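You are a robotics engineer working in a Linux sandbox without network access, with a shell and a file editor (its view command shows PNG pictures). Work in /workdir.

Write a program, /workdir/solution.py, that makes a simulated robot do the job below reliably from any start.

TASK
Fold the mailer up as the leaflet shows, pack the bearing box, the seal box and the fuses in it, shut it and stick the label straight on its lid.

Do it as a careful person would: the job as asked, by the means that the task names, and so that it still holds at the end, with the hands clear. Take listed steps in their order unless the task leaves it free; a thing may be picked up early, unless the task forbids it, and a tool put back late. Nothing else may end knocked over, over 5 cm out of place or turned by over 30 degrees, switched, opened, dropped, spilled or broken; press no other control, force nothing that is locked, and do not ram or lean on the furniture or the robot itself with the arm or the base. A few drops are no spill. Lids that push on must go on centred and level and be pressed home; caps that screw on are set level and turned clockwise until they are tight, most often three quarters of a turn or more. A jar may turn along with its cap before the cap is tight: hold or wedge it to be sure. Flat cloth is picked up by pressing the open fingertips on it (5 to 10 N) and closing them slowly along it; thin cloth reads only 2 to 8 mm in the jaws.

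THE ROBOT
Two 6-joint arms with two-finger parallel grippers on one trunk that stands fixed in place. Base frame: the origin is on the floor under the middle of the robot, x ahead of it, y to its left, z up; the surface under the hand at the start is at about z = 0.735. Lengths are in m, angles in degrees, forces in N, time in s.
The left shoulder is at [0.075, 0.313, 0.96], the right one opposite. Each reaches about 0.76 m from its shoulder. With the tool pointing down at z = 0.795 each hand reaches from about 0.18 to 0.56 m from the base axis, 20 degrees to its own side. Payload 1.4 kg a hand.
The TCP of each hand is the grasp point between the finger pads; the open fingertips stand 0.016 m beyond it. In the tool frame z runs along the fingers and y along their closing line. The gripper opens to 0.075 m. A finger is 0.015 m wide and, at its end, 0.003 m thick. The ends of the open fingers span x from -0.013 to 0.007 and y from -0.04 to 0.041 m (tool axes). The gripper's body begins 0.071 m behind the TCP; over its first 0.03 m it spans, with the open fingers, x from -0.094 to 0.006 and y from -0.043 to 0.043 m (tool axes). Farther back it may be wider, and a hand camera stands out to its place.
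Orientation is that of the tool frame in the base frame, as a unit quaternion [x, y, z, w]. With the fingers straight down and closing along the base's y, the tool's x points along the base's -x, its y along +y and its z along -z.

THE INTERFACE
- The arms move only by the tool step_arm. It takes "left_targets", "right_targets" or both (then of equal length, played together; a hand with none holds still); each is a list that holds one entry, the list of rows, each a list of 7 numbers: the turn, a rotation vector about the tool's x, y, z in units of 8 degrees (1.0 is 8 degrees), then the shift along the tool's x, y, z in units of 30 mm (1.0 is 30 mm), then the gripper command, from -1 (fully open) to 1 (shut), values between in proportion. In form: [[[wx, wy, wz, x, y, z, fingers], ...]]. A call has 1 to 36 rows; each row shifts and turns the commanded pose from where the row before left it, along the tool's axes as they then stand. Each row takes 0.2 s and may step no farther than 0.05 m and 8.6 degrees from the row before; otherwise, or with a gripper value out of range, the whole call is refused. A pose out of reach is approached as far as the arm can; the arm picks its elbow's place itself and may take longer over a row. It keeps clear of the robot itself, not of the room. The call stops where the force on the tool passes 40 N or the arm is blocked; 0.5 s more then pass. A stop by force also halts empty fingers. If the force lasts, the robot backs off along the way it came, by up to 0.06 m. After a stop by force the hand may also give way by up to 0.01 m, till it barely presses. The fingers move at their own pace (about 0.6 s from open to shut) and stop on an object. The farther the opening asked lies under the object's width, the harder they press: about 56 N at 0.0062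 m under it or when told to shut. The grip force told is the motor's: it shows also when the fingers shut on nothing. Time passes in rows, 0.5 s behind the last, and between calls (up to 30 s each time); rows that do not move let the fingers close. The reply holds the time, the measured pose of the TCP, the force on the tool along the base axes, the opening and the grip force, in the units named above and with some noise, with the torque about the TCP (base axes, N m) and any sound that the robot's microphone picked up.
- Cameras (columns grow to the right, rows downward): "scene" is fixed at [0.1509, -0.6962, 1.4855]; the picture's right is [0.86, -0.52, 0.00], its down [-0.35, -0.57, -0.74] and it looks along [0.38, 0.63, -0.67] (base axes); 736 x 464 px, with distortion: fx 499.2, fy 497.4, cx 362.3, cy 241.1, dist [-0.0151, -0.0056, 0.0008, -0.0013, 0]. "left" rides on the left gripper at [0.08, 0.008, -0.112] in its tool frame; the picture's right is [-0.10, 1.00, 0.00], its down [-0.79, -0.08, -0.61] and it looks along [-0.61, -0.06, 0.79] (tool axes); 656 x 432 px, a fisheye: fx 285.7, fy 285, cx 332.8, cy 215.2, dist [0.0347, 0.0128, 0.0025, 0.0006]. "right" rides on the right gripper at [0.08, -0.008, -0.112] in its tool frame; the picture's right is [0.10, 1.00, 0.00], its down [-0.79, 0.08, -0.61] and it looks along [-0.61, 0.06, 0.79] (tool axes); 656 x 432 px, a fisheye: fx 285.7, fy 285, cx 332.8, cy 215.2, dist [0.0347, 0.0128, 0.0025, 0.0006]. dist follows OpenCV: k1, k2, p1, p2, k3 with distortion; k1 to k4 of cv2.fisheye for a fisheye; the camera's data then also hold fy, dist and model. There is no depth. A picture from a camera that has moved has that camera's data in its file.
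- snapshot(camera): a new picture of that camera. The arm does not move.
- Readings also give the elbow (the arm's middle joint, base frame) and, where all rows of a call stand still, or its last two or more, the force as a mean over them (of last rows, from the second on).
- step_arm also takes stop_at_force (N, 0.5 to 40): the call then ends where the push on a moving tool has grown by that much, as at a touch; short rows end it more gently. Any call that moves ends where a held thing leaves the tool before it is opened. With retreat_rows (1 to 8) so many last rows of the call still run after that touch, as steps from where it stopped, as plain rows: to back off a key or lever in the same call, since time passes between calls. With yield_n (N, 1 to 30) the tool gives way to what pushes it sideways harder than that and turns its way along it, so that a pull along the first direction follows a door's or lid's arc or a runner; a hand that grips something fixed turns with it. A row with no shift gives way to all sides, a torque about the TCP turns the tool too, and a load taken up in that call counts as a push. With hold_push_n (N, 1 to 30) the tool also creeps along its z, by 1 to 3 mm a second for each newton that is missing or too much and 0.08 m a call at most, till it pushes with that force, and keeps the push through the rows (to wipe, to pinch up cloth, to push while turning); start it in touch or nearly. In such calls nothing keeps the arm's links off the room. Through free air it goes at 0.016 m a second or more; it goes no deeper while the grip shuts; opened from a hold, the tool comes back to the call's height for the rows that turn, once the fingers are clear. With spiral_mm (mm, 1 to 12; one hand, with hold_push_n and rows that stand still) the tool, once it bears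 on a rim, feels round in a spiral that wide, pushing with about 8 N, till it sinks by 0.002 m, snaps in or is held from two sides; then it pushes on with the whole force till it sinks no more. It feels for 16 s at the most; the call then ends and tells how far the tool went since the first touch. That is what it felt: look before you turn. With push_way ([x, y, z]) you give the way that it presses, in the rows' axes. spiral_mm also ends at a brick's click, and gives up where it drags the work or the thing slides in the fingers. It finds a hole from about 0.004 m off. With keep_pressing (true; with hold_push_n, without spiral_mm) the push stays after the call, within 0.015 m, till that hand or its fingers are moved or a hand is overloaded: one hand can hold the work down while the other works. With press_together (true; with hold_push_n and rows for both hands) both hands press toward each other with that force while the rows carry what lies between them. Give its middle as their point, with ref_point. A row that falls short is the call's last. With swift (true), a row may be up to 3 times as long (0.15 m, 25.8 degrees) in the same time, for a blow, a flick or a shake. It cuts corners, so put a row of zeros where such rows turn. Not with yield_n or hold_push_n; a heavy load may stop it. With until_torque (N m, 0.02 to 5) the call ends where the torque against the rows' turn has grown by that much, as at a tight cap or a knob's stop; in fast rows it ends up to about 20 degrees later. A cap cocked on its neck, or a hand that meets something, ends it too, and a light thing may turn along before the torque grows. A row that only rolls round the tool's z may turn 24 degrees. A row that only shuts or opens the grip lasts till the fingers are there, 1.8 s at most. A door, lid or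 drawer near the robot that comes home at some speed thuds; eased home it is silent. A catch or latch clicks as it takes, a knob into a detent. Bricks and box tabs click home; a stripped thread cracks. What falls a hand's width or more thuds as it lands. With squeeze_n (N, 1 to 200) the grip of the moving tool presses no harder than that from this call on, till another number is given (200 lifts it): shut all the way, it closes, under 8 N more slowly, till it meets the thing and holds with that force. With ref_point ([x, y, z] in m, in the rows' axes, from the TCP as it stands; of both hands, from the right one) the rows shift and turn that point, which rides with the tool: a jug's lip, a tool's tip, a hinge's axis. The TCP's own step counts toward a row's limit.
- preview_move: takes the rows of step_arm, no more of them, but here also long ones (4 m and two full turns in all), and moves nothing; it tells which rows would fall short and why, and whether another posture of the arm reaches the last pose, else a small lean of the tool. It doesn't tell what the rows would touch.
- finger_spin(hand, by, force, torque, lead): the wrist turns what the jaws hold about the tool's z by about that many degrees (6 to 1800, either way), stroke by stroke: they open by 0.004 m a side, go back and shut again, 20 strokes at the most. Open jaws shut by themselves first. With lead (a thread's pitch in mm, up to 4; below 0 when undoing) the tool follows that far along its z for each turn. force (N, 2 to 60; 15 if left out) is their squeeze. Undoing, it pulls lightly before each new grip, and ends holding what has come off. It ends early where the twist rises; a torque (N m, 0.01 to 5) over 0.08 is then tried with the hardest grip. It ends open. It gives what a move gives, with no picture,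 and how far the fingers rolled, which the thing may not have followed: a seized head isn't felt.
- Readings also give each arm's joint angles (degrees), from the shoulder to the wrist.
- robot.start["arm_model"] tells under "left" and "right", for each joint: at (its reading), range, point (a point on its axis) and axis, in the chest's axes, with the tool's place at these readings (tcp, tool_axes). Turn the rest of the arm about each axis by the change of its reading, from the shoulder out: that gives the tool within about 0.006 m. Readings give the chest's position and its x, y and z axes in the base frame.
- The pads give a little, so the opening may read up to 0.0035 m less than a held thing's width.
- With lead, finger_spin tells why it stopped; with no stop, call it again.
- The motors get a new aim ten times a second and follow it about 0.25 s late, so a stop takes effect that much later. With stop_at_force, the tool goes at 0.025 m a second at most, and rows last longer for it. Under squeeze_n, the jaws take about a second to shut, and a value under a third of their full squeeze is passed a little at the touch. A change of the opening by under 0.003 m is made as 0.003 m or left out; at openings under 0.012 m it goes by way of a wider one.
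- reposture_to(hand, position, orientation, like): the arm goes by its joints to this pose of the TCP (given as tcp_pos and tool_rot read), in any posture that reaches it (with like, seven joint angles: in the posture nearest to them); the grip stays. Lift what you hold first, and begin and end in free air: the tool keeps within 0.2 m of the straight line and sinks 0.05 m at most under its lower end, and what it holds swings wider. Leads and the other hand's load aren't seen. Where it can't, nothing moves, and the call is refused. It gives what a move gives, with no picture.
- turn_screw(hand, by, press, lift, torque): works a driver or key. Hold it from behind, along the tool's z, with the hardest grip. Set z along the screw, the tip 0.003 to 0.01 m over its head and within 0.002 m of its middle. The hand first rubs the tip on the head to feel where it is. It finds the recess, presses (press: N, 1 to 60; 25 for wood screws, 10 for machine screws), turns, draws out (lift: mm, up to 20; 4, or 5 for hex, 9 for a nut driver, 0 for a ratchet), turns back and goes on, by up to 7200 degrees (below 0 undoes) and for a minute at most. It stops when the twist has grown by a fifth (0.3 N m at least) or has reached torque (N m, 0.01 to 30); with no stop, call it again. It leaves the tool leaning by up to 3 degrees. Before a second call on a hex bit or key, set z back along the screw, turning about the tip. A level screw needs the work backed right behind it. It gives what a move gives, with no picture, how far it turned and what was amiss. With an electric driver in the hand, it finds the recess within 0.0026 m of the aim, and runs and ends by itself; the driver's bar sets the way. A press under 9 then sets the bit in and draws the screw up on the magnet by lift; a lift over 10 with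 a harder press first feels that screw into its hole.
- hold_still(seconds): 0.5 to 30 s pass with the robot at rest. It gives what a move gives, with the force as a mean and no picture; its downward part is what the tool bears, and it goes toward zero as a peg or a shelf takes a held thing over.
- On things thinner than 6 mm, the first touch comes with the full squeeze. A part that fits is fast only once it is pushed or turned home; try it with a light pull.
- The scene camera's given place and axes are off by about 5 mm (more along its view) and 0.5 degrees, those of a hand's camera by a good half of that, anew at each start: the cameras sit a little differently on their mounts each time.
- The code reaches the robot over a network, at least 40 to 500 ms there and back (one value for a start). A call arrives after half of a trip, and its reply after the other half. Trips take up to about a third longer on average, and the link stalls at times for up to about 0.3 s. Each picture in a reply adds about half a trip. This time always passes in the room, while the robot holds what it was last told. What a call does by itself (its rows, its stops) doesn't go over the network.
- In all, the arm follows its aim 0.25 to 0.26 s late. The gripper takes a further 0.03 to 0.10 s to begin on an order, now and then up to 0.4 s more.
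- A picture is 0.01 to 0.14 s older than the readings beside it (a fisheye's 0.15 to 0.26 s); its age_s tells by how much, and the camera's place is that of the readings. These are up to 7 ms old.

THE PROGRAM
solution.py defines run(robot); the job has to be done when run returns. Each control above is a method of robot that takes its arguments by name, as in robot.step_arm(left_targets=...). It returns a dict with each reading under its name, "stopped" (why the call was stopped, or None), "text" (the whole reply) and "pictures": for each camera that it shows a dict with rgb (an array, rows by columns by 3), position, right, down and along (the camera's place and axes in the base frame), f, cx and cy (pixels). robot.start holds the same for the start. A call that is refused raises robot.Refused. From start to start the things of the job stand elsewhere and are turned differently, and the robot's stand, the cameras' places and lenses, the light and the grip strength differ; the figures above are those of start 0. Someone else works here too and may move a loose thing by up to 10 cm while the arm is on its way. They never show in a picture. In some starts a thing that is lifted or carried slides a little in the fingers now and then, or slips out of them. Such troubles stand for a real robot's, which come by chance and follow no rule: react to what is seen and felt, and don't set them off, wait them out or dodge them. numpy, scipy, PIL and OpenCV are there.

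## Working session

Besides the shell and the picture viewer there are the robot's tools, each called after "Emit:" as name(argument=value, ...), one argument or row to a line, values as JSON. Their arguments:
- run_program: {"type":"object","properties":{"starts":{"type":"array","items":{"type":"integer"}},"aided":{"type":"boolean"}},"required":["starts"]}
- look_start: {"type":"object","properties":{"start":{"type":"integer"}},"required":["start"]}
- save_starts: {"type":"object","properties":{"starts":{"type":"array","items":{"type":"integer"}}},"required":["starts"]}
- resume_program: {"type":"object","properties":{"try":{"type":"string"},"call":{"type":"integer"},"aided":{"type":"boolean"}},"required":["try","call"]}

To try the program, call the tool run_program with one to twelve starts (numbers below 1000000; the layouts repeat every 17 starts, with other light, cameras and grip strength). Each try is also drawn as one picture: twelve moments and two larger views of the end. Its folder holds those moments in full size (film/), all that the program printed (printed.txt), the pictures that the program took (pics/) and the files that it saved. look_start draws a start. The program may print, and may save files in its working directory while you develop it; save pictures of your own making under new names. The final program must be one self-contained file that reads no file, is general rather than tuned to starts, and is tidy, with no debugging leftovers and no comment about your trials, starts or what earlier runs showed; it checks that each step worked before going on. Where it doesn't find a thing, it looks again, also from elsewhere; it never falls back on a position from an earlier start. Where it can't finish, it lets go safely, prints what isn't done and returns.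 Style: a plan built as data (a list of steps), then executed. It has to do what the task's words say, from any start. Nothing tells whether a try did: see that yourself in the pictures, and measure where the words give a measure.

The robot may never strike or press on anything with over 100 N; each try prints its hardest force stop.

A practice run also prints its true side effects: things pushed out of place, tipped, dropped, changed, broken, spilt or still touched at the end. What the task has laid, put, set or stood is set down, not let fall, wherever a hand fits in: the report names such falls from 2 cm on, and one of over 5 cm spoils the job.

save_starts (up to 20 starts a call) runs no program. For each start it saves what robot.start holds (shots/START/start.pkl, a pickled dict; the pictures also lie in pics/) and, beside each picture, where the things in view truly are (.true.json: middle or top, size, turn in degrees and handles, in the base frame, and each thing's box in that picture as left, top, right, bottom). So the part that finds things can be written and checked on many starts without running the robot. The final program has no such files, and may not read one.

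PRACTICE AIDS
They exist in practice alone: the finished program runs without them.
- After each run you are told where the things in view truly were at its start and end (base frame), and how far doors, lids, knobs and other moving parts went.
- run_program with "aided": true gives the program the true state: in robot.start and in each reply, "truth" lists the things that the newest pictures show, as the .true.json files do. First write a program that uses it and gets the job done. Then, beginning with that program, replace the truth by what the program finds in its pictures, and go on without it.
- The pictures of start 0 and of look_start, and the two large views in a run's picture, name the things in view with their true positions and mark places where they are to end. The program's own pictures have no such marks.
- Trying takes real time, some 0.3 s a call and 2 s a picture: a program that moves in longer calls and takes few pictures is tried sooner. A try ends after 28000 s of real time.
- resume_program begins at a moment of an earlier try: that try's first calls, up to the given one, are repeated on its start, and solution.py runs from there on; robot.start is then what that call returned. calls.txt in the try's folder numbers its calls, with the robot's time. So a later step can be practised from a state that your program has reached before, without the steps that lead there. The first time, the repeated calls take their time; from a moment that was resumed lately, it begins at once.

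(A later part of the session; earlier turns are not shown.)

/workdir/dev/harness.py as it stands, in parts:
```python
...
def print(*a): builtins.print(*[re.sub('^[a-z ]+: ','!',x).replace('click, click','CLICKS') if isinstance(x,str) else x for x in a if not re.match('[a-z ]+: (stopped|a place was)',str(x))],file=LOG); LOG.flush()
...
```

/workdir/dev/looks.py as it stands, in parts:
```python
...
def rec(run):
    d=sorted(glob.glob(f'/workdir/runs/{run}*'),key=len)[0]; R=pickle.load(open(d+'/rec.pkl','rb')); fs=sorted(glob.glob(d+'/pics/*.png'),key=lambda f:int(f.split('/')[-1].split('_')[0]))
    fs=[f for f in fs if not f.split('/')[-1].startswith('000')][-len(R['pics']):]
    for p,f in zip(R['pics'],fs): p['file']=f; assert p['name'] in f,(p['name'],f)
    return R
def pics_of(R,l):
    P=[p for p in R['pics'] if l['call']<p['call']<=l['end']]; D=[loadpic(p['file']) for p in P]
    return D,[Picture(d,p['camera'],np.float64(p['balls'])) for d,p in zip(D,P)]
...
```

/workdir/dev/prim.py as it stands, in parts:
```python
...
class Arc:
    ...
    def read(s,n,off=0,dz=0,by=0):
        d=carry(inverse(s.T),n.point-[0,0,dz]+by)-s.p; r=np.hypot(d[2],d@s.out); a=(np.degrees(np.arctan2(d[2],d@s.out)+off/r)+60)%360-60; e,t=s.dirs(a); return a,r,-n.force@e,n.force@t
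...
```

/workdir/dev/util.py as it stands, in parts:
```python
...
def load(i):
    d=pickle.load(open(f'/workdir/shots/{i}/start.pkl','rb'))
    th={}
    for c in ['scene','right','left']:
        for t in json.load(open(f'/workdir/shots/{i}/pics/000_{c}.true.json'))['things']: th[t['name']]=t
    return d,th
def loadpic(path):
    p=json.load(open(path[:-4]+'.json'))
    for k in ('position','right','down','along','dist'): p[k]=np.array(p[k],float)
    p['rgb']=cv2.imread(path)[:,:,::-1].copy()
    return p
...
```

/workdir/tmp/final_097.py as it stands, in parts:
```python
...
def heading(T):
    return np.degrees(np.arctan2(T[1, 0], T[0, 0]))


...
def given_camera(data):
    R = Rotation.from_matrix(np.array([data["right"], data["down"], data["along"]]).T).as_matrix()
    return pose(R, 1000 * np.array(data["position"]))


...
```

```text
truly, at the start (base frame, m): mailer middle [0.339, -0.245, 0.736], turned -114.0 degrees; bearing box middle [0.48, 0.079, 0.753], turned -15.0 degrees; mailer inside top [0.343, -0.247, 0.738], turned -114.0 degrees; seal box middle [0.519, 0.156, 0.758], turned -26.0 degrees; fuses middle [0.558, 0.232, 0.755], turned -16.0 degrees; label middle [0.373, -0.547, 0.81], turned -118.0 degrees; mailer front wall middle [0.261, -0.211, 0.736], turned to 0.0 degrees (shut 90.0, open 0.0); mailer back wall middle [0.418, -0.279, 0.736], turned to -0.0 degrees (shut 90.0, open 0.0); mailer left outer wall middle [0.388, -0.133, 0.736], turned to -0.0 degrees (shut 90.0, open 0.0); mailer left front ear middle [0.308, -0.106, 0.736], turned to -0.0 degrees (shut 90.0, open 0.0); mailer right outer wall middle [0.29, -0.357, 0.736], turned to -0.0 degrees (shut 90.0, open 0.0); mailer right front ear middle [0.216, -0.316, 0.736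], turned to -0.0 degrees (shut 90.0, open 0.0); mailer left wall top middle [0.401, -0.103, 0.736], turned to 0.0 degrees (shut 90.0, open 0.0); mailer left back ear middle [0.462, -0.174, 0.736], turned to 0.0 degrees (shut 90.0, open 0.0); mailer right back ear middle [0.37, -0.384, 0.736], turned to 0.0 degrees (shut 90.0, open 0.0); mailer right wall top middle [0.277, -0.387, 0.736], turned to 0.0 degrees (shut 90.0, open 0.0)
truly, at the end (base frame, m): label middle [0.435, -0.093, 0.794], turned -84.0 degrees; mailer left wall top middle [0.43, -0.007, 0.795], turned to 81.5 degrees (shut 90.0, open 0.0); mailer right wall top middle [0.434, -0.187, 0.795], turned to 83.3 degrees (shut 90.0, open 0.0); spares board middle [0.519, 0.156, 0.739], turned -19.0 degrees; mailer left outer wall middle [0.43, -0.003, 0.766], turned to 89.6 degrees (shut 90.0, open 0.0); mailer right outer wall middle [0.434, -0.19, 0.766], turned to 89.6 degrees (shut 90.0, open 0.0); mailer left inner wall middle [0.43, -0.01, 0.767], turned to 97.7 degrees (shut 90.0, open 0.0); mailer left lid wing middle [0.431, -0.017, 0.771], turned to 96.4 degrees (shut 90.0, open 0.0); mailer right inner wall middle [0.434, -0.183, 0.767], turned to 95.9 degrees (shut 90.0, open 0.0); label feeder middle [0.41, -0.567, 0.772], turned -118.0 degrees; mailer lid middle [0.433, -0.097, 0.792], turned to 91.4 degrees (shut 90.0, open 0.0); mailer front wall middle [0.375, -0.098, 0.765], turned to 89.4 degrees (shut 90.0, open 0.0); mailer back wall middle [0.488, -0.096, 0.766], turned to 91.0 degrees (shut 90.0, open 0.0)
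truly, parts that move: mailer front wall turns from 90 (shut) to 0 (open) degrees: 0 at the start, 0 to 150.7 on the way, 89.4 at the end; mailer back wall turns from 90 (shut) to 0 (open) degrees: -0 at the start, -0 to 91.8 on the way, 91 at the end; mailer left outer wall turns from 90 (shut) to 0 (open) degrees: -0 at the start, -0 to 90.4 on the way, 89.6 at the end; mailer left front ear turns from 90 (shut) to 0 (open) degrees: -0 at the start, -43.7 to 165.4 on the way, 89.5 at the end; mailer right outer wall turns from 90 (shut) to 0 (open) degrees: -0 at the start, -0 to 90.4 on the way, 89.6 at the end; mailer right front ear turns from 90 (shut) to 0 (open) degrees: -0 at the start, -43.7 to 157.1 on the way, 89.5 at the end; mailer left wall top turns from 90 (shut) to 0 (open) degrees: 0 at the start, 0 to 98.3 on the way, 81.5 at the end; mailer left back ear turns from 90 (shut) to 0 (open) degrees: 0 at the start, 0 to 172 on the way, 89.5 at the end

start 316: the program ran to its end; ended at 1395 s after 609 calls; force stops 0; side effects: none; picture: runs/097_start316/film.png
truly, at the start (base frame, m): mailer middle [0.454, 0.063, 0.736], turned -85.0 degrees; bearing box middle [0.583, 0.346, 0.753], turned -51.0 degrees; mailer inside top [0.458, 0.063, 0.738], turned -85.0 degrees; seal box middle [0.659, 0.385, 0.758], turned -62.0 degrees; fuses middle [0.735, 0.425, 0.755], turned -52.0 degrees; label middle [0.533, -0.298, 0.81], turned -113.0 degrees; mailer right front ear middle [0.38, -0.059, 0.736], turned to -0.0 degrees (shut 90.0, open 0.0); mailer front wall middle [0.369, 0.055, 0.736], turned to 0.0 degrees (shut 90.0, open 0.0); mailer right outer wall middle [0.465, -0.059, 0.736], turned to -0.0 degrees (shut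 90.0, open 0.0); mailer right wall top middle [0.468, -0.092, 0.736], turned to 0.0 degrees (shut 90.0, open 0.0); mailer right inner wall middle [0.471, -0.123, 0.736], turned to 0.0 degrees (shut 90.0, open 0.0); mailer left front ear middle [0.36, 0.169, 0.736], turned to -0.0 degrees (shut 90.0, open 0.0); mailer right back ear middle [0.548, -0.044, 0.736], turned to 0.0 degrees (shut 90.0, open 0.0); mailer left outer wall middle [0.443, 0.185, 0.736], turned to -0.0 degrees (shut 90.0, open 0.0); mailer back wall middle [0.539, 0.07, 0.736], turned to -0.0 degrees (shut 90.0, open 0.0); mailer left wall top middle [0.44, 0.217, 0.736], turned to 0.0 degrees (shut 90.0, open 0.0)
truly, at the end (base frame, m): label middle [0.405, -0.044, 0.794], turned -80.0 degrees; mailer right wall top middle [0.417, -0.137, 0.795], turned to 84.1 degrees (shut 90.0, open 0.0); mailer left wall top middle [0.388, 0.041, 0.795], turned to 82.4 degrees (shut 90.0, open 0.0); mailer right outer wall middle [0.417, -0.141, 0.766], turned to 89.5 degrees (shut 90.0, open 0.0); mailer left outer wall middle [0.388, 0.044, 0.766], turned to 89.6 degrees (shut 90.0, open 0.0); mailer right inner wall middle [0.416, -0.134, 0.767], turned to 95.2 degrees (shut 90.0, open 0.0); mailer left inner wall middle [0.389, 0.037, 0.767], turned to 96.9 degrees (shut 90.0, open 0.0); mailer right lid wing middle [0.416, -0.129, 0.771], turned to 90.1 degrees (shut 90.0, open 0.0); label feeder middle [0.572, -0.315, 0.772], turned -112.0 degrees; mailer lid middle [0.403, -0.048, 0.792], turned to 91.4 degrees (shut 90.0, open 0.0); mailer front wall middle [0.347, -0.057, 0.765], turned to 89.4 degrees (shut 90.0, open 0.0); mailer tuck flap middle [0.35, -0.057, 0.764], turned to 88.1 degrees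 (shut 90.0, open 0.0); mailer back wall middle [0.458, -0.039, 0.766], turned to 91.0 degrees (shut 90.0, open 0.0); spares board middle [0.659, 0.385, 0.739], turned -55.0 degrees
truly, parts that move: mailer right front ear turns from 90 (shut) to 0 (open) degrees: -0 at the start, -62.8 to 157.3 on the way, 89.5 at the end; mailer front wall turns from 90 (shut) to 0 (open) degrees: 0 at the start, 0 to 156.3 on the way, 89.4 at the end; mailer right outer wall turns from 90 (shut) to 0 (open) degrees: -0 at the start, -0 to 90.4 on the way, 89.5 at the end; mailer right wall top turns from 90 (shut) to 0 (open) degrees: 0 at the start, 0 to 99.4 on the way, 84.1 at the end; mailer right inner wall turns from 90 (shut) to 0 (open) degrees: 0 at the start, 0 to 109.4 on the way, 95.2 at the end; mailer left front ear turns from 90 (shut) to 0 (open) degrees: -0 at the start, -62.8 to 167.4 on the way, 89.5 at the end; mailer right back ear turns from 90 (shut) to 0 (open) degrees: 0 at the start, 0 to 154.5 on the way, 89.5 at the end; mailer left outer wall turns from 90 (shut) to 0 (open) degrees: -0 at the start, -0.2 to 90.4 on the way, 89.6 at the end
fold the tuck flap: the mailer has moved
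```

```bash
cd /workdir && ls runs/097_start300 runs/097_start300/film && tail -5 runs/097_start300/calls.txt && python - <<'E'
import numpy as np
# label turn vs. box turn from the reported wall middles
D={300:(-84,(.395,.047),(.414,-.139)),301:(-83,(.407,.039),(.432,-.147)),302:(-82,(.39,.035),(.417,-.15)),303:(-84,(.405,.043),(.427,-.143)),304:(-82,(.399,.034),(.427,-.151)),305:(-92,(.397,.037),(.392,-.15)),312:(-83,(.384,.047),(.407,-.139)),313:(-88,(.382,.039),(.392,-.148)),314:(-88,(.399,.047),(.405,-.139)),315:(-84,(.43,-.003),(.434,-.19)),316:(-80,(.388,.044),(.417,-.141))}
for s,(y,l,r) in D.items(): print(s, round(y-(np.degrees(np.arctan2(r[1]-l[1],r[0]-l[0]))),1),end='; ')
E
python - <<'E'
import cv2,glob,numpy as np
ims=[]
for d in sorted(glob.glob('/workdir/runs/097_*')):
    im=cv2.imread(d+'/film.png')[600:1000]; im=cv2.resize(im,(800,250),interpolation=cv2.INTER_AREA); cv2.putText(im,d[-3:],(3,16),0,.6,(0,255,255),2); ims.append(im)
ims.append(np.zeros_like(ims[0]))
cv2.imwrite('/workdir/tmp/m.png',np.vstack([np.hstack(ims[i:i+2]) for i in range(0,12,2)]))
E
```

```text
runs/097_start300:
calls.txt
film
film.png
pics
printed.txt
solution.py

runs/097_start300/film:
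00_0s.png
01_95s.png
02_210s.png
03_465s.png
04_686s.png
05_845s.png
06_921s.png
07_1065s.png
08_1219s.png
09_1342s.png
10_1412s.png
11_1506s.png
628 1501.5 s step_arm
629 1504.7 s step_arm
630 1504.9 s snapshot
631 1505.3 s snapshot
632 1505.7 s snapshot
300 0.2; 301 -0.7; 302 -0.3; 303 -0.7; 304 -0.6; 305 -0.5; 312 -0.0; 313 -1.1; 314 0.2; 315 4.8; 316 1.1; 
```

View /workdir/tmp/m.png

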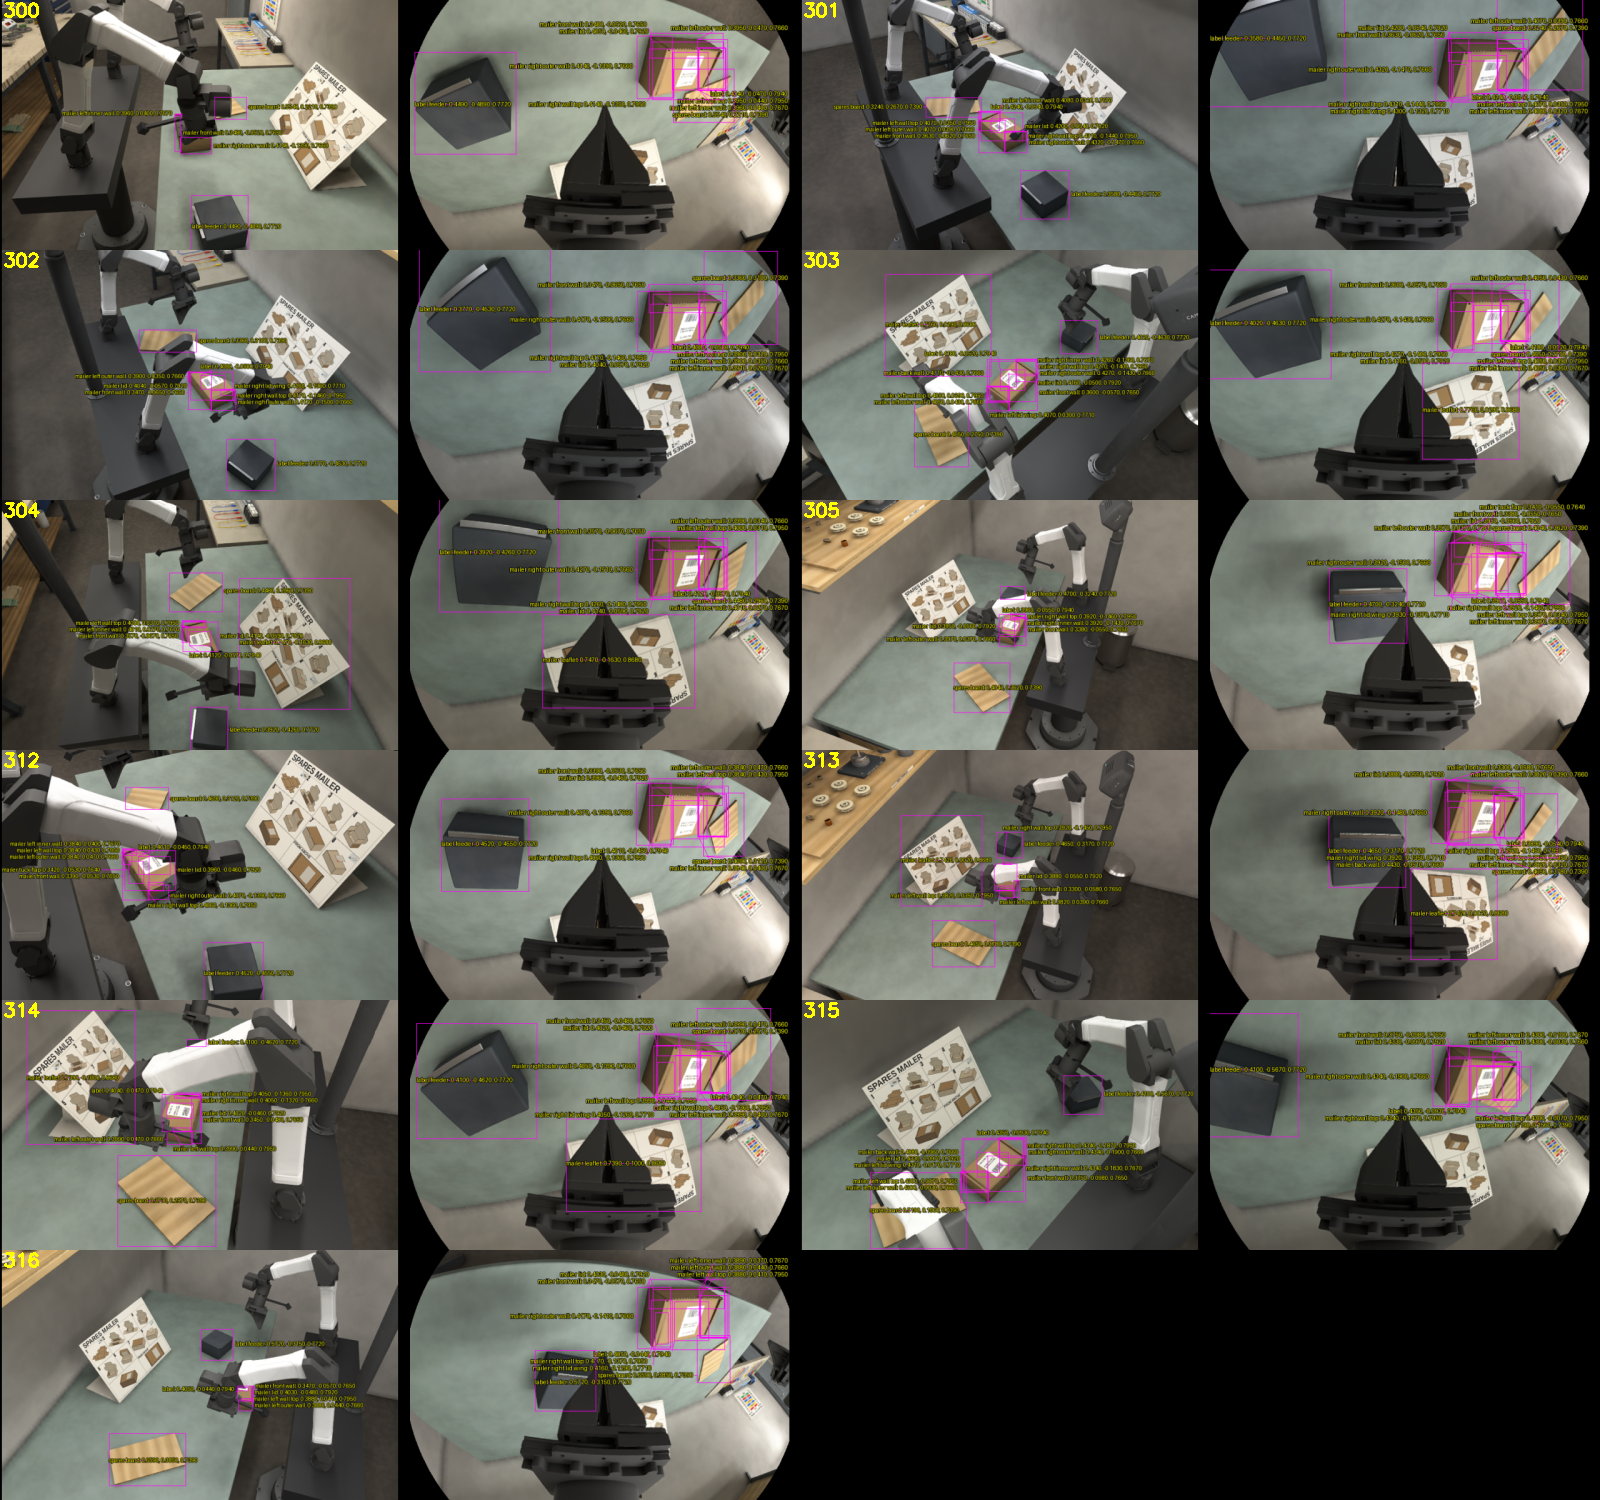

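```bash
cd /workdir && sed -n '/^def label_lean\|^# -.*label/,$p' src/j_pack.py; tail -60 runs/097_start315/calls.txt | awk '{printf "%s:%s ",$1,$4}'; echo; ls runs/097_start315/pics/*.png | tail -22 | xargs -n1 basename | tr '\n' ' '
```

```text
# ---------------------------------------------------------------- labelling

LABEL_PLACE = shift(-4, 2, 60)


def label_lean(bench):
    """How the right hand is turned to the label so that it reaches it well."""
    obstacles, frame = Obstacles(ROBOT_SOLIDS), bench.pieces["label"].frame

    def rating(lean):
        aim = aim_in(frame, tool("right", -90, *lean), [-28, 0, 3], 30)
        return (min(9, *(bench.ease("right", a, obstacles) for a in (aim, aim.drawn_back(30), aim.moved(80 * UP))))
                - 0.15 * np.hypot(0.5 * (lean[0] - 15), lean[1] - 50))

    return tool("right", -90, *max(product(range(0, 31, 5), range(38, 58, 2)), key=rating))


def peel_label(bench):
    """Takes the label by its free end and peels it off upward."""
    def at(x, z, opening=0):
        return aim_in(bench.pieces["label"].frame, bench.label_lean, [x, 0, z], opening)

    bench.go("right", at(-28, 3, 30).drawn_back(30))
    bench.pieces["label"] = see_closely(bench, "right", bench.pieces["label"])
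    bench.lead("right", at(-28, 3, 30).drawn_back(22), at(-28, 2, 30), pace=4)
    bench.lead("right", *[at(-27, 7)] * 4, pace=3, squeeze=200)
    along, across = unit(bench.label_lean[:2] * [1, 0, 1])
    bench.lift("right", [x * along + y * across for x, y in product((15, 40, 64), (-20, 0, 20))], 14,
               at(-21, 23), at(-14, 45), at(-14, 80), pace=3)


def lay_label(bench):
    """Lays the label on the lid, where the other hand holds it while the jaws come off its glue."""
    def at(x, z, opening=0):
        return aim_in(bench.mailer.frame @ LABEL_PLACE, bench.label_lean, [x, 0, z], opening)

    carry_to_mailer(bench, "right", partial(at, -12, 85))
    bench.unload("right")
    bench.lead("right", at(-12, 70), at(-12, 44), at(-21, 23), at(-26, 10), pace=3)
    hold_down(bench, "left", carry(LABEL_PLACE, [13, 0, 1]), 15, look=False, out=45)
    bench.lead("right", *[at(-26, 12, 16)] * 5, at(-75, 12, 16), at(-70, 50, 24), pace=3)
    lift_off(bench, "left")


def stick_label(bench):
    if bench.attempt:
        find_label(bench)
    peel_label(bench)
    lay_label(bench)


def smooth_label(bench):
    frame, R, way = bench.mailer.frame @ LABEL_PLACE, tool("right", back=5), []
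    for x in (-8, -20, -33, 5, 19, 33):
        spot = aim_in(frame, R, [x, 0, 0], 26)
        way += [spot.moved(20 * UP), spot, *[spot.pushing(-9 * UP)] * 2, spot, spot.moved(20 * UP)]
    arrive(bench, "right", way[0])
    bench.lead("right", *way)


def is_labelled(bench):
    place, pictures = bench.mailer.frame @ LABEL_PLACE, bench.pictures
    for hands in (None, ["right"]):
        if hands:
            pictures = pictures_from_elsewhere(bench, hands, place[:3, 3])
        fit = spot_piece(pictures, Piece(place, "label"), 50, 30)
        if fit.share > 0.6 and abs(heading(inverse(place) @ fit.thing.frame)) < 6:
            return True
    return False
579:step_arm 580:step_arm 581:step_arm 582:step_arm 583:step_arm 584:step_arm 585:snapshot 586:snapshot 587:snapshot 588:step_arm 589:snapshot 590:step_arm 591:step_arm 592:step_arm 593:snapshot 594:snapshot 595:snapshot 596:step_arm 597:snapshot 598:step_arm 599:snapshot 600:step_arm 601:step_arm 602:step_arm 603:step_arm 604:step_arm 605:step_arm 606:snapshot 607:snapshot 608:snapshot 609:step_arm 610:snapshot 611:step_arm 612:step_arm 613:step_arm 614:step_arm 615:snapshot 616:snapshot 617:snapshot 618:step_arm 619:step_arm 620:step_arm 621:step_arm 622:step_arm 623:step_arm 624:step_arm 625:step_arm 626:snapshot 627:snapshot 628:snapshot 629:step_arm 630:snapshot 631:step_arm 632:step_arm 633:step_arm 634:step_arm 635:step_arm 636:snapshot 637:snapshot 638:snapshot 
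632_left.png 633_right.png 635_right.png 639_scene.png 640_left.png 641_right.png 643_left.png 645_right.png 652_scene.png 653_left.png 654_right.png 656_right.png 661_scene.png 662_left.png 663_right.png 672_scene.png 673_left.png 674_right.png 676_right.png 682_scene.png 683_left.png 684_right.png 
```

```bash
cd /workdir && cd runs/097_start315/pics && python ../../../dev/mont.py 3 520 656_right.png 661_scene.png 663_right.png 662_left.png 674_right.png 684_right.png && cd /workdir && sed -n '/^def carry_to_mailer/,/^$/p' src/j_pack.py
```

```text
def carry_to_mailer(bench, hand, aim):
    """Takes a load to the aim that this function gives, and follows the mailer if that has moved meanwhile."""
    for _ in range(3):
        bench.go(hand, aim())
        with suppress(Trouble):
            return bench.glance("scene", *HANDS)
        inspect(bench, hands=[OTHER[hand]])
    bench.go(hand, aim())
```

View /workdir/tmp/m.png

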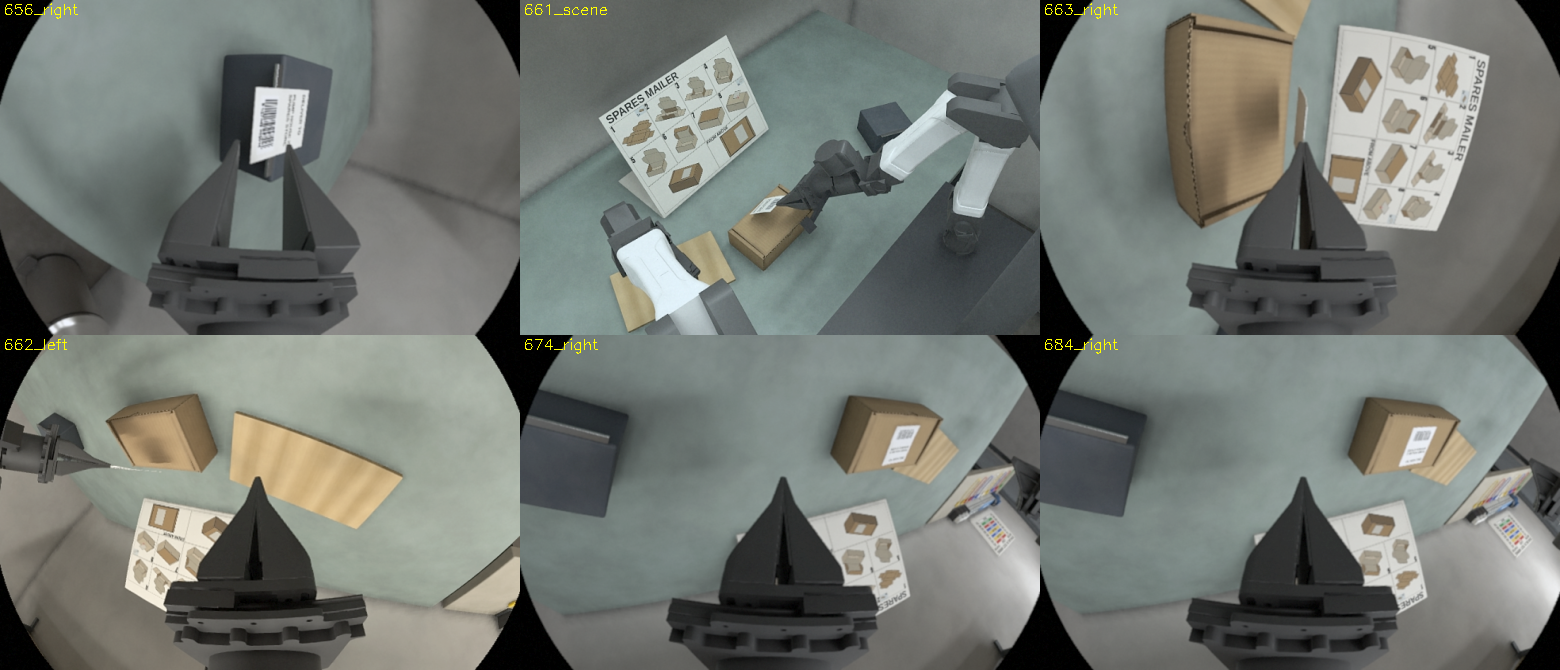

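```bash
cd /workdir && cat > dev/label.py <<'E'
import sys,glob,pickle,re,numpy as np
for pat in sys.argv[1:]:
  for d in sorted(glob.glob(f'/workdir/runs/{pat}*')):
    try: R=pickle.load(open(d+'/rec.pkl','rb'))
    except Exception: continue
    log=open(d+'/log.txt').read(); m=re.search(r'#18\[(\d+)\]',log); c0=int(m[1]) if m else 0
    if '#20' not in log: continue
    o=[];yaw=None
    for c,T in R['calls']:
        t={x['name']:x for x in T}
        if 'mailer left outer wall' in t and 'mailer right outer wall' in t:
            v=np.subtract(t['mailer right outer wall']['centre'],t['mailer left outer wall']['centre']); yaw=np.degrees(np.arctan2(v[1],v[0]))
        if c>=c0 and 'label' in t: last=t['label']; o.append((c,last['yaw'],last['tilt'],yaw))
    print(d.split('/')[-1],int(d.split('start')[-1])%17,'end %.1f'%(o[-1][1]-o[-1][3]), re.findall(r'close\[\d+\][^\n]*',log)[-1:], 'mailer turned %.1f'%(o[-1][3]-o[0][3]))
E
python dev/label.py 084 085 090 091 095; ./lg 095_start213 19 | cut -c1-150; ./tf 095_start213 560 700 LA | cut -c1-900
```

```text
084_start3 3 end -0.2 [] mailer turned -0.3
084_start4 4 end 0.9 [] mailer turned 0.6
085_start1 1 end -1.0 [] mailer turned 1.8
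085_start10 10 end -0.7 [] mailer turned 3.4
085_start11 11 end -0.5 [] mailer turned 8.6
085_start12 12 end 0.1 [] mailer turned 5.5
085_start6 6 end -0.6 [] mailer turned 7.7
085_start9 9 end -0.2 [] mailer turned 4.3
090_start41 7 end -0.5 [] mailer turned 6.4
090_start47 13 end 0.0 [] mailer turned 5.9
091_start200 13 end -0.2 [] mailer turned 3.7
091_start201 14 end -0.5 [] mailer turned 4.6
091_start202 15 end -0.3 [] mailer turned -2.1
091_start203 16 end -1.4 [] mailer turned -3.7
091_start204 0 end -0.2 [] mailer turned 6.5
091_start205 1 end -0.7 [] mailer turned 15.0
091_start206 2 end -0.8 [] mailer turned 5.8
091_start207 3 end -1.6 [] mailer turned -1.9
091_start208 4 end -0.3 [] mailer turned 3.1
095_start209 5 end 0.4 [] mailer turned 7.7
095_start210 6 end -0.5 [] mailer turned 5.5
095_start211 7 end -0.0 [] mailer turned 5.8
095_start212 8 end -0.6 [] mailer turned -3.1
095_start213 9 end -0.9 [] mailer turned 6.4
095_start215 11 end -0.4 [] mailer turned 5.8
095_start216 12 end -0.9 [] mailer turned 9.3
095_start221 0 end -0.6 [] mailer turned 8.6
095_start222 1 end -0.3 [] mailer turned 4.3
9
  [590] l-2,59,84 d-2,-1,-2 F0,1,2 w0.0 go
  [592] r-1,-62,85 d-1,-2,-1 F0,0,-0 w0.0 go
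  [594] l37,90,59 d-1,-1,-2 F2,2,-6 w0.0 r48,-35,59 d-2,-6,-1 F3,3,-7 w0.0 slide_mailer M41,32,6
  [595] l39,93,59 d1,2,-2 F2,2,-6 w0.0 r53,-31,59 d3,-2,-1 F2,3,-6 w0.0 slide_mailer M45,35,7
  [596] l39,93,59 d2,2,-2 F2,1,-6 w0.0 r53,-31,59 d3,-2,-1 F2,3,-6 w0.0 slide_mailer M45,35,7
  [597] l-3,61,87 d-2,1,-4 F0,1,1 w0.0 r-2,-62,89 d-2,-2,-2 F0,0,1 w0.0 slide_mailer M1,4,1
  [598] l-52,263,173 d-2,-2,-2 F0,1,2 w0.0 go M1,4,1
  [599] r-51,-266,173 d-1,-1,-2 F0,0,-0 w0.0 go M1,4,1
  [603] r-117,-438,96 d-1,-2,-1 F2,0,-1 w30.0 go
  [605] r-94,-439,76 d0,-1,-1 F0,0,0 w30.0 peel_label
  [606] r-91,-441,88 d2,-2,6 F3,-1,-3 w0.2 peel_label
  [607] r-82,-446,153 d0,-1,-2 F1,0,-0 w0.2 lift
  [608] r-16,0,140 d0,-2,-5 F1,1,-1 w0.2 go
  [612] r-30,1,70 d0,-1,0 F3,2,-3 w0.2 lay_label
  [613] l5,-2,78 d-4,-4,-3 F0,2,2 w0.0 go
  [614] l5,-3,61 d-4,-5,0 F0,2,-10 w0.0 hold_down
  [616] r-77,0,107 d-3,-2,-3 F5,3,-4 w22.4 lay_label
  [617] l4,-3,97 d-5,-5,-4 F0,2,1 w0.0 lift_off
  [618] r-57,-267,172 d-2,-2,-3 F0,0,1 w0.0 go
  [619] l-50,265,172 d-3,-1,-3 F0,1,3 w0.0 go
9[622] @430,-94,1  l@-3,-1,59,-1 t2
[560]373,-547,810,y-28,t0 [606]375,-548,819,y-29,t0 [607]377,-551,864,y-29,t45 [608]439,-93,852,y0,t45 [612]434,-92,802,y-1,t3 [613]434,-92,802,y-1,t2 [614]434,-92,802,y0,t2 [615]431,-92,794,y0,t2 [617]431,-92,795,y0,t2 [625]431,-92,794,y0,t2 
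```

```bash
cd /workdir && cat > solution.py <<'E'
def run(robot):
    print(robot.start["text"][:600])
    for c in ("scene", "left"):
        for t in robot.snapshot(camera=c).get("truth", []):
            if t["name"] in ("label", "mailer left outer wall", "mailer right outer wall"):
                print(c, {k: t[k] for k in t if k in ("name", "centre", "yaw", "tilt")})
E
cat mk.py; sed -n 1,120p dev/harness.py | cut -c1-260
```

```text
# mk.py [final] [last=N] [run step]: builds solution.py (with harness unless final); prints the call to resume from
import sys,glob,pickle,base64
A=sys.argv[1:]; s=''.join(open(f).read() for f in sorted(glob.glob('/workdir/src/*.py')))
if 'final' not in A:
    s+=open('/workdir/dev/harness.py').read()+''.join('\n'+a.upper() for a in A if '=' in a); A=[a for a in A if '=' not in a]
    if A:
        d=sorted(glob.glob(f'/workdir/runs/{A[0]}*'),key=len)[0]; S=pickle.load(open(d+'/rec.pkl','rb'))['states'][int(A[1]) if len(A)<3 else A[2]]
        s+=f'\nFIRST={A[1]}\nSTATE={base64.b64encode(pickle.dumps(S))!r}\n'; print(d.split('/')[-1],S['call'])
open('/workdir/solution.py','w').write(s+'\n'*('final' not in sys.argv)); compile(s,'s','exec')


# ======== dev harness (never part of the final file)
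import pickle, time, traceback, builtins, base64
np.set_printoptions(precision=1,suppress=True,linewidth=200)
LOG=open('log.txt','w'); REC=dict(states={},pics=[],looks=[],calls=[])
def print(*a): builtins.print(*[re.sub('^[a-z ]+: ','!',x).replace('click, click','CLICKS') if isinstance(x,str) else x for x in a if not re.match('[a-z ]+: (stopped|a place was)',str(x))],file=LOG); LOG.flush()
def brief(l):
    for a,b in (('; the commanded.*',''),(' hand out of reach, approached as far as the arm can.*?\\(',' OOR('),("the arm would meet the robot's ",''),('stopped in row ','STOP r'),('the force on the tool passed its limit at ',''),(' \\(the readings are.*',''),
    return l[:70]
def short(n): return ''.join(w[0] for w in n.split())
def iv(v): return ','.join('%.0f'%(x+0.001) for x in v).replace('-0,','0,')
class Spy:
    def __init__(s,robot): s.robot=robot; s.start=robot.start; s.Refused=robot.Refused; s.calls=0; s.th={}; s.seen={}; s.note(robot.start); s.time=0
    def note(s,r):
        for t in r.get('truth',[]): s.th[t['name']]=t; s.seen[t['name']]=s.calls
        REC['calls'].append((s.calls,r.get('truth',[])))
    def fresh(s,n=0): return {k:t for k,t in s.th.items() if s.seen[k]>=s.calls-n}
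    def __getattr__(s,name):
        def call(**kw):
            s.calls+=1
            try: r=getattr(s.robot,name)(**kw); s.note(r)
            except s.Refused as e: print(f' >>[{s.calls}] REFUSED',name,str(e)[:80]); raise
            if name!='snapshot':
                s.time=r.get('time',0)
                for l in r['text'].split('\n'):
                    if not l.startswith(('time','left_','right_','chest','left joints','right joints','left force','right force','stops so far')): print(f' >>[{s.calls}]',brief(l))
            return r
        return call
def true_frame(t,a=90): return getattr(B,'off',np.eye(4))@pose(rot_z(t['yaw']+a),1000*np.array(t['centre']))
def versus(b,n,tol=4):
    th=b.robot.fresh(n); o=''
    if 'mailer' in th:
        D=inverse(b.mailer.frame)@true_frame(th['mailer']); e=[*D[:2,3],heading(D)]
        if max(abs(e[0]),abs(e[1]),2*abs(e[2]))>tol*0.9 or th['mailer']['tilt']>1: o+=f" M{iv(e)}"+f" t{th['mailer']['tilt']}"*(th['mailer']['tilt']>1)
    return o+''.join(f" {short(k[7:])}={t['now']:.0f}({b.mailer.folds[k[7:]]:.0f})" for k,t in th.items() if 'now' in t and k[7:] in CREASES and abs(t['now']-b.mailer.folds[k[7:]])>tol+3)
def plain(t): return type(t).__name__,{k:v for k,v in vars(t).items() if k!='panels'}
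def state_of(b): return dict(errors={h:a.errors for h,a in b.hands.arms.items()},mailer=plain(b.mailer),pieces={n:plain(p) for n,p in b.pieces.items()},call=b.robot.calls,contents={n:plain(p) for n,p in b.contents.items()},
    hands={k:getattr(b.hands,k).copy() for k in ('command','angles','heading')},aims={h:tuple(a) for h,a in b.hands.aims.items()},
    rest={k:v for k,v in vars(b).items() if k not in ('robot','hands','mailer','pieces','pictures','chance','sightings','unseen','way_back','contents')})
def restore(b,S):
    mk=lambda p:globals()[p[0]](**p[1]); b.robot.calls=S['call']
    for h in HANDS: b.hands.arms[h].errors=S['errors'][h]; b.hands.take_readings(h)
    b.mailer=mk(S['mailer']); b.pieces={n:mk(p) for n,p in S['pieces'].items()}; vars(b).update(S['rest'],unseen={},contents={n:mk(p) for n,p in S.get('contents',{}).items()})
def wrap(name,after,owner=None):
    f=getattr(owner,name) if owner else globals()[name]
    def g(*a,**k):
        before=state_of(B) if name in LOOKS else None
        try: r=f(*a,**k)
        except Trouble as e: r=e
        if before: REC['looks'].append(dict(before,name=name,args=[x for x in a[1:] if isinstance(x,(str,dict,list))],end=B.robot.calls,truth=B.robot.fresh(B.robot.calls-before['call']-1)))
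        after(r,*a,**k)
        if isinstance(r,Trouble): raise r
        return r
    setattr(owner,name,g) if owner else globals().update({name:g})
LOOKS=('inspect','glance','find_item','see_closely','is_labelled')
def said(tag,n):
    def after(r,*a,**k):
        o=versus(B,n)
        if tag=='glance' and 'PEEK' in globals(): develop(B,shoot(B,PEEK))
        if o or isinstance(r,Trouble): print(f'  {tag}[{B.robot.calls}]{o}')
    return after
def piece_vs(p):
    t=B.robot.th.get(p.name)
    if not t: return ' ?'
    D=inverse(p.frame)@true_frame(t,0); e=[*D[:2,3],D[2,3]-p.size[2]/2,(heading(D)+45)%90-45]
    return f' {short(p.name)}:{iv(e)}'+f" t{t['tilt']}"*(3<t['tilt']%90<87) if max(map(abs,e))>5 or 3<t['tilt']%90<87 else ''
def saw(r,*a,**k):
    o=' FAIL' if isinstance(r,Trouble) else piece_vs(r)
    if o: print(f'  saw[{B.robot.calls}]{o}')
def played(r,H,tracks,**k):
    M=inverse(B.mailer.frame); o=f'    [{B.robot.calls}]'
    for h in tracks:
        n=H.state(h); o+=f" {h[0]}{iv(carry(M,n.point))} d{iv(M[:3,:3]@(n.point-H.aims[h].point))} F{iv(M[:3,:3]@n.force)} w{n.opening:.1f}"+f" R{(R:=np.linalg.norm(H.reply[h+'_ft_force'])):.0f}"*int(R>24)
    th=B.robot.fresh(); f=[x.name for x in traceback.extract_stack() if x.name not in ('g','played','move','lead','swing','braced','dropping')][-1]
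    print(o,f+versus(B,0))
def hook():
    wrap('inspect',said('insp',2)); wrap('glance',said('glance',0),Bench); wrap('find_item',saw); wrap('see_closely',saw); wrap('play',played,Hands)
    wrap('develop',lambda p,b,shot:REC['pics'].append(dict(call=b.robot.calls,name=shot.name,camera=p.camera,angles=shot.angles,mount=shot.mount,balls=np.float32(np.vstack([arm_balls(b.hands.arms[h],b.hands.link_angles(h),b.hands.opening(h)) for h in HANDS])))
def faults():
    G=globals(); rng=np.random.default_rng(int(1e5*abs(B.hands.reply['left_tcp_pos'][0]))+G.get('SEED',0)); play=Hands.play; G['DROPS']=0
    def dropping(H,tracks,**k):
        names=[x.name for x in traceback.extract_stack()]; h=list(tracks)[0]; tr=tracks[h]
        if G['DROPS']<G.get('DROP',0) and 'carry_to_mailer' in names and 'pack' in names and len(H.arms[h].load):
            G['DROPS']+=1; n=int(rng.uniform(0.05,1)*(len(tr)-4))+1; q,a=tr[n-1]; w=H.opening(h)
            play(H,{h:tr[:n]+[(q,a.opened(w-6))]+[(q,a.opened(75))]*3+[(q,a)]}); H.aims[h]=Aim(H.arms[h].true_pose(q),0); H.arms[h].load=NO_BALLS
            print('  FAULT drop',''.join(where(B,n) for n in ITEMS if n in PLAN[G['NOW']].name)); raise Trouble('stopped: left the tool')
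        return play(H,tracks,**k)
    Hands.play=dropping; room=make_room
    def moved(b,*a):
        room(b,*a)
        if b.attempt==0 and G.get('MOVE'):
            d,a=rng.uniform(20,G['MOVE']),rng.uniform(0,360); b.mailer=b.mailer.placed(shift(d*cosd(a),d*sind(a),0)@b.mailer.frame); print(f'  FAULT move {d:.0f}@{a:.0f}')
    G['make_room']=moved
def where(b,n):
    t=b.robot.th.get(n); m=b.robot.th.get('mailer')
    if not t or not m: return ''
    D=inverse(true_frame(m))@true_frame(t); return f" {short(n)}@{iv([*D[:3,3],(heading(D)+90)%180-90])} t{t['tilt']}"
def run(robot):
    global B; B=b=Bench(Spy(robot)); hook(); faults(); k=first=globals().get('FIRST',0)
    try:
        if 'STATE' in globals(): restore(b,pickle.loads(base64.b64decode(STATE)))
        else:
            calibrate(b); o=versus(b,99,1); tm=b.robot.th.get('mailer'); tm=tm and on_table(true_frame(tm))
            if tm is not None: b.off=b.mailer.frame@inverse(tm)
            survey(b); z=[a.errors[17] for a in b.hands.arms.values()]; feel_table(b); o+=' dz'+iv(np.subtract([a.errors[17] for a in b.hands.arms.values()],z)); print(f'# survey[{b.robot.calls}]{o} edge {b.table_edge:.0f}'+''.join(piece_vs(p) for n,p in b.pie
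        for k,step in list(enumerate(PLAN))[first:globals().get('LAST',99)+1]:
            REC['states'][k]=state_of(b); print(f'-{k}'); globals().update(NOW=k,DROPS=0)
            carry_out(b,step); th=b.robot.th
            print(f"#{k}[{b.robot.calls}] @{iv([*b.mailer.frame[:2,3],heading(b.mailer.frame)])}",*[f"{short(n)}={th.get('mailer '+n,{}).get('now',-99):.0f}" for n in step.folds],''.join(where(b,n) for n in (*ITEMS,'label') if n in step.name))
        k='all'
    except Trouble as e: print('# STOPPED',e)
    except Exception: print('# CRASH',traceback.format_exc()[-700:])
    REC['states']['end']=state_of(b); pickle.dump(REC,open('rec.pkl','wb')); builtins.print('reached',k,'cpu %.0f'%time.process_time())
```

Emit:
resume_program(
  try="097_start315",
  call=614,
  aided=true,
)

```text
start 315: the program ran to its end; ended at 1624 s after 2 calls; force stops 0; side effects: pk label is still touched; picture: runs/098_start315/film.png
truly, at the start (base frame, m): mailer middle [0.339, -0.245, 0.736], turned -114.0 degrees; bearing box middle [0.48, 0.079, 0.753], turned -15.0 degrees; mailer inside top [0.343, -0.247, 0.738], turned -114.0 degrees; seal box middle [0.519, 0.156, 0.758], turned -26.0 degrees; fuses middle [0.558, 0.232, 0.755], turned -16.0 degrees; label middle [0.373, -0.547, 0.81], turned -118.0 degrees; mailer front wall middle [0.261, -0.211, 0.736], turned to 0.0 degrees (shut 90.0, open 0.0); mailer back wall middle [0.418, -0.279, 0.736], turned to -0.0 degrees (shut 90.0, open 0.0); mailer left outer wall middle [0.388, -0.133, 0.736], turned to -0.0 degrees (shut 90.0, open 0.0); mailer left front ear middle [0.308, -0.106, 0.736], turned to -0.0 degrees (shut 90.0, open 0.0); mailer right outer wall middle [0.29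, -0.357, 0.736], turned to -0.0 degrees (shut 90.0, open 0.0); mailer right front ear middle [0.216, -0.316, 0.736], turned to -0.0 degrees (shut 90.0, open 0.0); mailer left wall top middle [0.401, -0.103, 0.736], turned to 0.0 degrees (shut 90.0, open 0.0); mailer left back ear middle [0.462, -0.174, 0.736], turned to 0.0 degrees (shut 90.0, open 0.0); mailer right back ear middle [0.37, -0.384, 0.736], turned to 0.0 degrees (shut 90.0, open 0.0); mailer right wall top middle [0.277, -0.387, 0.736], turned to 0.0 degrees (shut 90.0, open 0.0)
truly, at the end (base frame, m): label middle [0.441, -0.091, 0.851], turned -83.0 degrees; mailer lid middle [0.433, -0.097, 0.792], turned to 91.4 degrees (shut 90.0, open 0.0); mailer front wall middle [0.375, -0.098, 0.765], turned to 89.4 degrees (shut 90.0, open 0.0); mailer tuck flap middle [0.378, -0.098, 0.764], turned to 88.2 degrees (shut 90.0, open 0.0); mailer right wall top middle [0.434, -0.187, 0.795], turned to 83.2 degrees (shut 90.0, open 0.0); mailer left wall top middle [0.43, -0.006, 0.795], turned to 81.5 degrees (shut 90.0, open 0.0); mailer left lid wing middle [0.431, -0.017, 0.771], turned to 96.5 degrees (shut 90.0, open 0.0); mailer back wall middle [0.488, -0.096, 0.766], turned to 91.0 degrees (shut 90.0, open 0.0); mailer right inner wall middle [0.434, -0.183, 0.767], turned to 96.0 degrees (shut 90.0, open 0.0); mailer left inner wall middle [0.43, -0.01, 0.767], turned to 97.7 degrees (shut 90.0, open 0.0); mailer left front ear middle [0.398, -0.007, 0.764], turned to 89.5 degrees (shut 90.0, open 0.0); mailer right outer wall middle [0.434, -0.19, 0.766], turned to 89.6 degrees (shut 90.0, open 0.0); mailer left outer wall middle [0.43, -0.003, 0.766], turned to 89.6 degrees (shut 90.0, open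 0.0); spares board middle [0.519, 0.156, 0.739], turned -19.0 degrees; mailer leaflet middle [0.771, -0.141, 0.868], turned -87.0 degrees
truly, parts that move: mailer front wall turns from 90 (shut) to 0 (open) degrees: 0 at the start, 0 to 150.7 on the way, 89.4 at the end; mailer back wall turns from 90 (shut) to 0 (open) degrees: -0 at the start, -0 to 91.8 on the way, 91 at the end; mailer left outer wall turns from 90 (shut) to 0 (open) degrees: -0 at the start, -0 to 90.4 on the way, 89.6 at the end; mailer left front ear turns from 90 (shut) to 0 (open) degrees: -0 at the start, -43.7 to 165.4 on the way, 89.5 at the end; mailer right outer wall turns from 90 (shut) to 0 (open) degrees: -0 at the start, -0 to 90.4 on the way, 89.6 at the end; mailer right front ear turns from 90 (shut) to 0 (open) degrees: -0 at the start, -43.7 to 157.1 on the way, 89.5 at the end; mailer left wall top turns from 90 (shut) to 0 (open) degrees: 0 at the start, 0 to 98.3 on the way, 81.5 at the end; mailer left back ear turns from 90 (shut) to 0 (open) degrees: 0 at the start, 0 to 172 on the way, 89.5 at the end
time: 1622.6
left_tcp_pos: [0.3774, 0.1729, 0.9255]
left_tool_rot: [0.041, 0.974, -0.2, 0.096]
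left_ft_force: [0.4, -0.5, 0.5]
left_ft_torque: [-0.01, 0.02, 0.05]
left_grip_width: 0.0
left_gripper_force: 38.3
left_joint angles: [10.8, 11.9, 0.0, 106.1, 47.0, 69.1, 8.8]
left_elbow: [0.133, 0.286, 1.2178]
right_tcp_pos: [0.3988, -0.0934, 0.8884]
right_tool_rot: [0.559, 0.702, 0.381, 0.223]
right_ft_force: [-0.5, 0.2, 0.7]
right_ft_torque: [-0.03, 0.05, 0.01]
right_grip_width: 0.0
right_gripper_force: 51.3
right_joint angles: [27.2, 3.5, 0.0, 150.3, -26.1, 94.7, 101.9]
right_elbow: [0.0919, -0.28
scene {'name': 'label', 'centre': [0.441, -0.091, 0.851], 'yaw': -83.0, 'tilt': 45}
left {'name': 'label', 'centre': [0.441, -0.091, 0.851], 'yaw': -83.0, 'tilt': 45}
```

```bash
cd /workdir && cp tmp/final_097.py solution.py && cat > tmp/t315.py <<'E'
import sys; sys.argv=sys.argv[:1]
exec(open('/workdir/dev/looks.py').read())
import json
for f in ('runs/097_start315/pics/656_right.png','runs/097_start315/pics/663_right.png'):
    d=loadpic(f); C=given_camera(d); print(f,np.round(C[:3,3]),np.round(np.degrees(np.arctan2(C[1,:3],C[0,:3])),1))
R=rec('095_start213'); l=[l for l in R['looks'] if l['name']=='see_closely'][-1]; D,P=pics_of(R,l); C=given_camera(D[0]); print(np.round(C[:3,3]),np.round(np.degrees(np.arctan2(C[1,:3],C[0,:3])),1), heading(l['pieces']['label'][1]['frame']))
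l2=[x for x in R['looks'] if x['name']=='glance' and x['call']>l['call']][0]; D2,P2=pics_of(R,l2); C=given_camera(D2[2]); print(np.round(C[:3,3]),np.round(np.degrees(np.arctan2(C[1,:3],C[0,:3])),1), heading(l2['pieces']['label'][1]['frame']),heading(l2['mailer'][1]['frame']))
a=cv2.imread('runs/097_start315/pics/656_right.png')[50:250,230:450]; b=D[0]['rgb'][50:250,230:450,::-1]
c=cv2.imread('runs/097_start315/pics/663_right.png')[50:250,230:450]; d=D2[2]['rgb'][50:250,230:450,::-1]
cv2.imwrite('tmp/m.png',cv2.resize(np.hstack([a,b,c,d]),None,fx=1.8,fy=1.8,interpolation=cv2.INTER_CUBIC))
for pat in ('091','095'):
  for dd in sorted(glob.glob(f'runs/{pat}*')):
    R=pickle.load(open(dd+'/rec.pkl','rb')); t=[x for x in R['calls'][0][1] if x['name']=='label']
    if 20 in R['states'] and t: print(dd[-3:],'%.1f>%.1f'%tuple(heading(R['states'][k]['pieces']['label'][1]['frame'])-t[0]['yaw']-90 for k in (19,20)),end='; ')
E
python tmp/t315.py
```

```text
runs/097_start315/pics/656_right.png [ 229. -435.  910.] [  -9.6 -131.3  -54.2]
runs/097_start315/pics/663_right.png [290. -50. 959.] [  16.8 -101.5  -23.9]
[ 229. -437.  911.] [  -9.8 -131.5  -54.2] -28.279848283116667
[291. -47. 958.] [  16.6 -101.7  -24.3] -28.004548773377806 0.9590729903454316
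200 -0.1>0.2; 201 0.4>0.8; 202 0.0>0.1; 203 -0.3>0.1; 204 -0.1>0.1; 205 0.4>0.5; 206 -0.2>-0.0; 207 -0.1>-1.0; 208 -0.4>-0.0; 209 -0.6>-0.8; 210 -0.1>0.3; 211 -0.3>0.0; 212 -0.3>-0.2; 213 -0.3>-0.0; 215 -0.7>-0.5; 216 -0.5>-0.4; 221 0.0>0.3; 222 0.2>0.4; 
```

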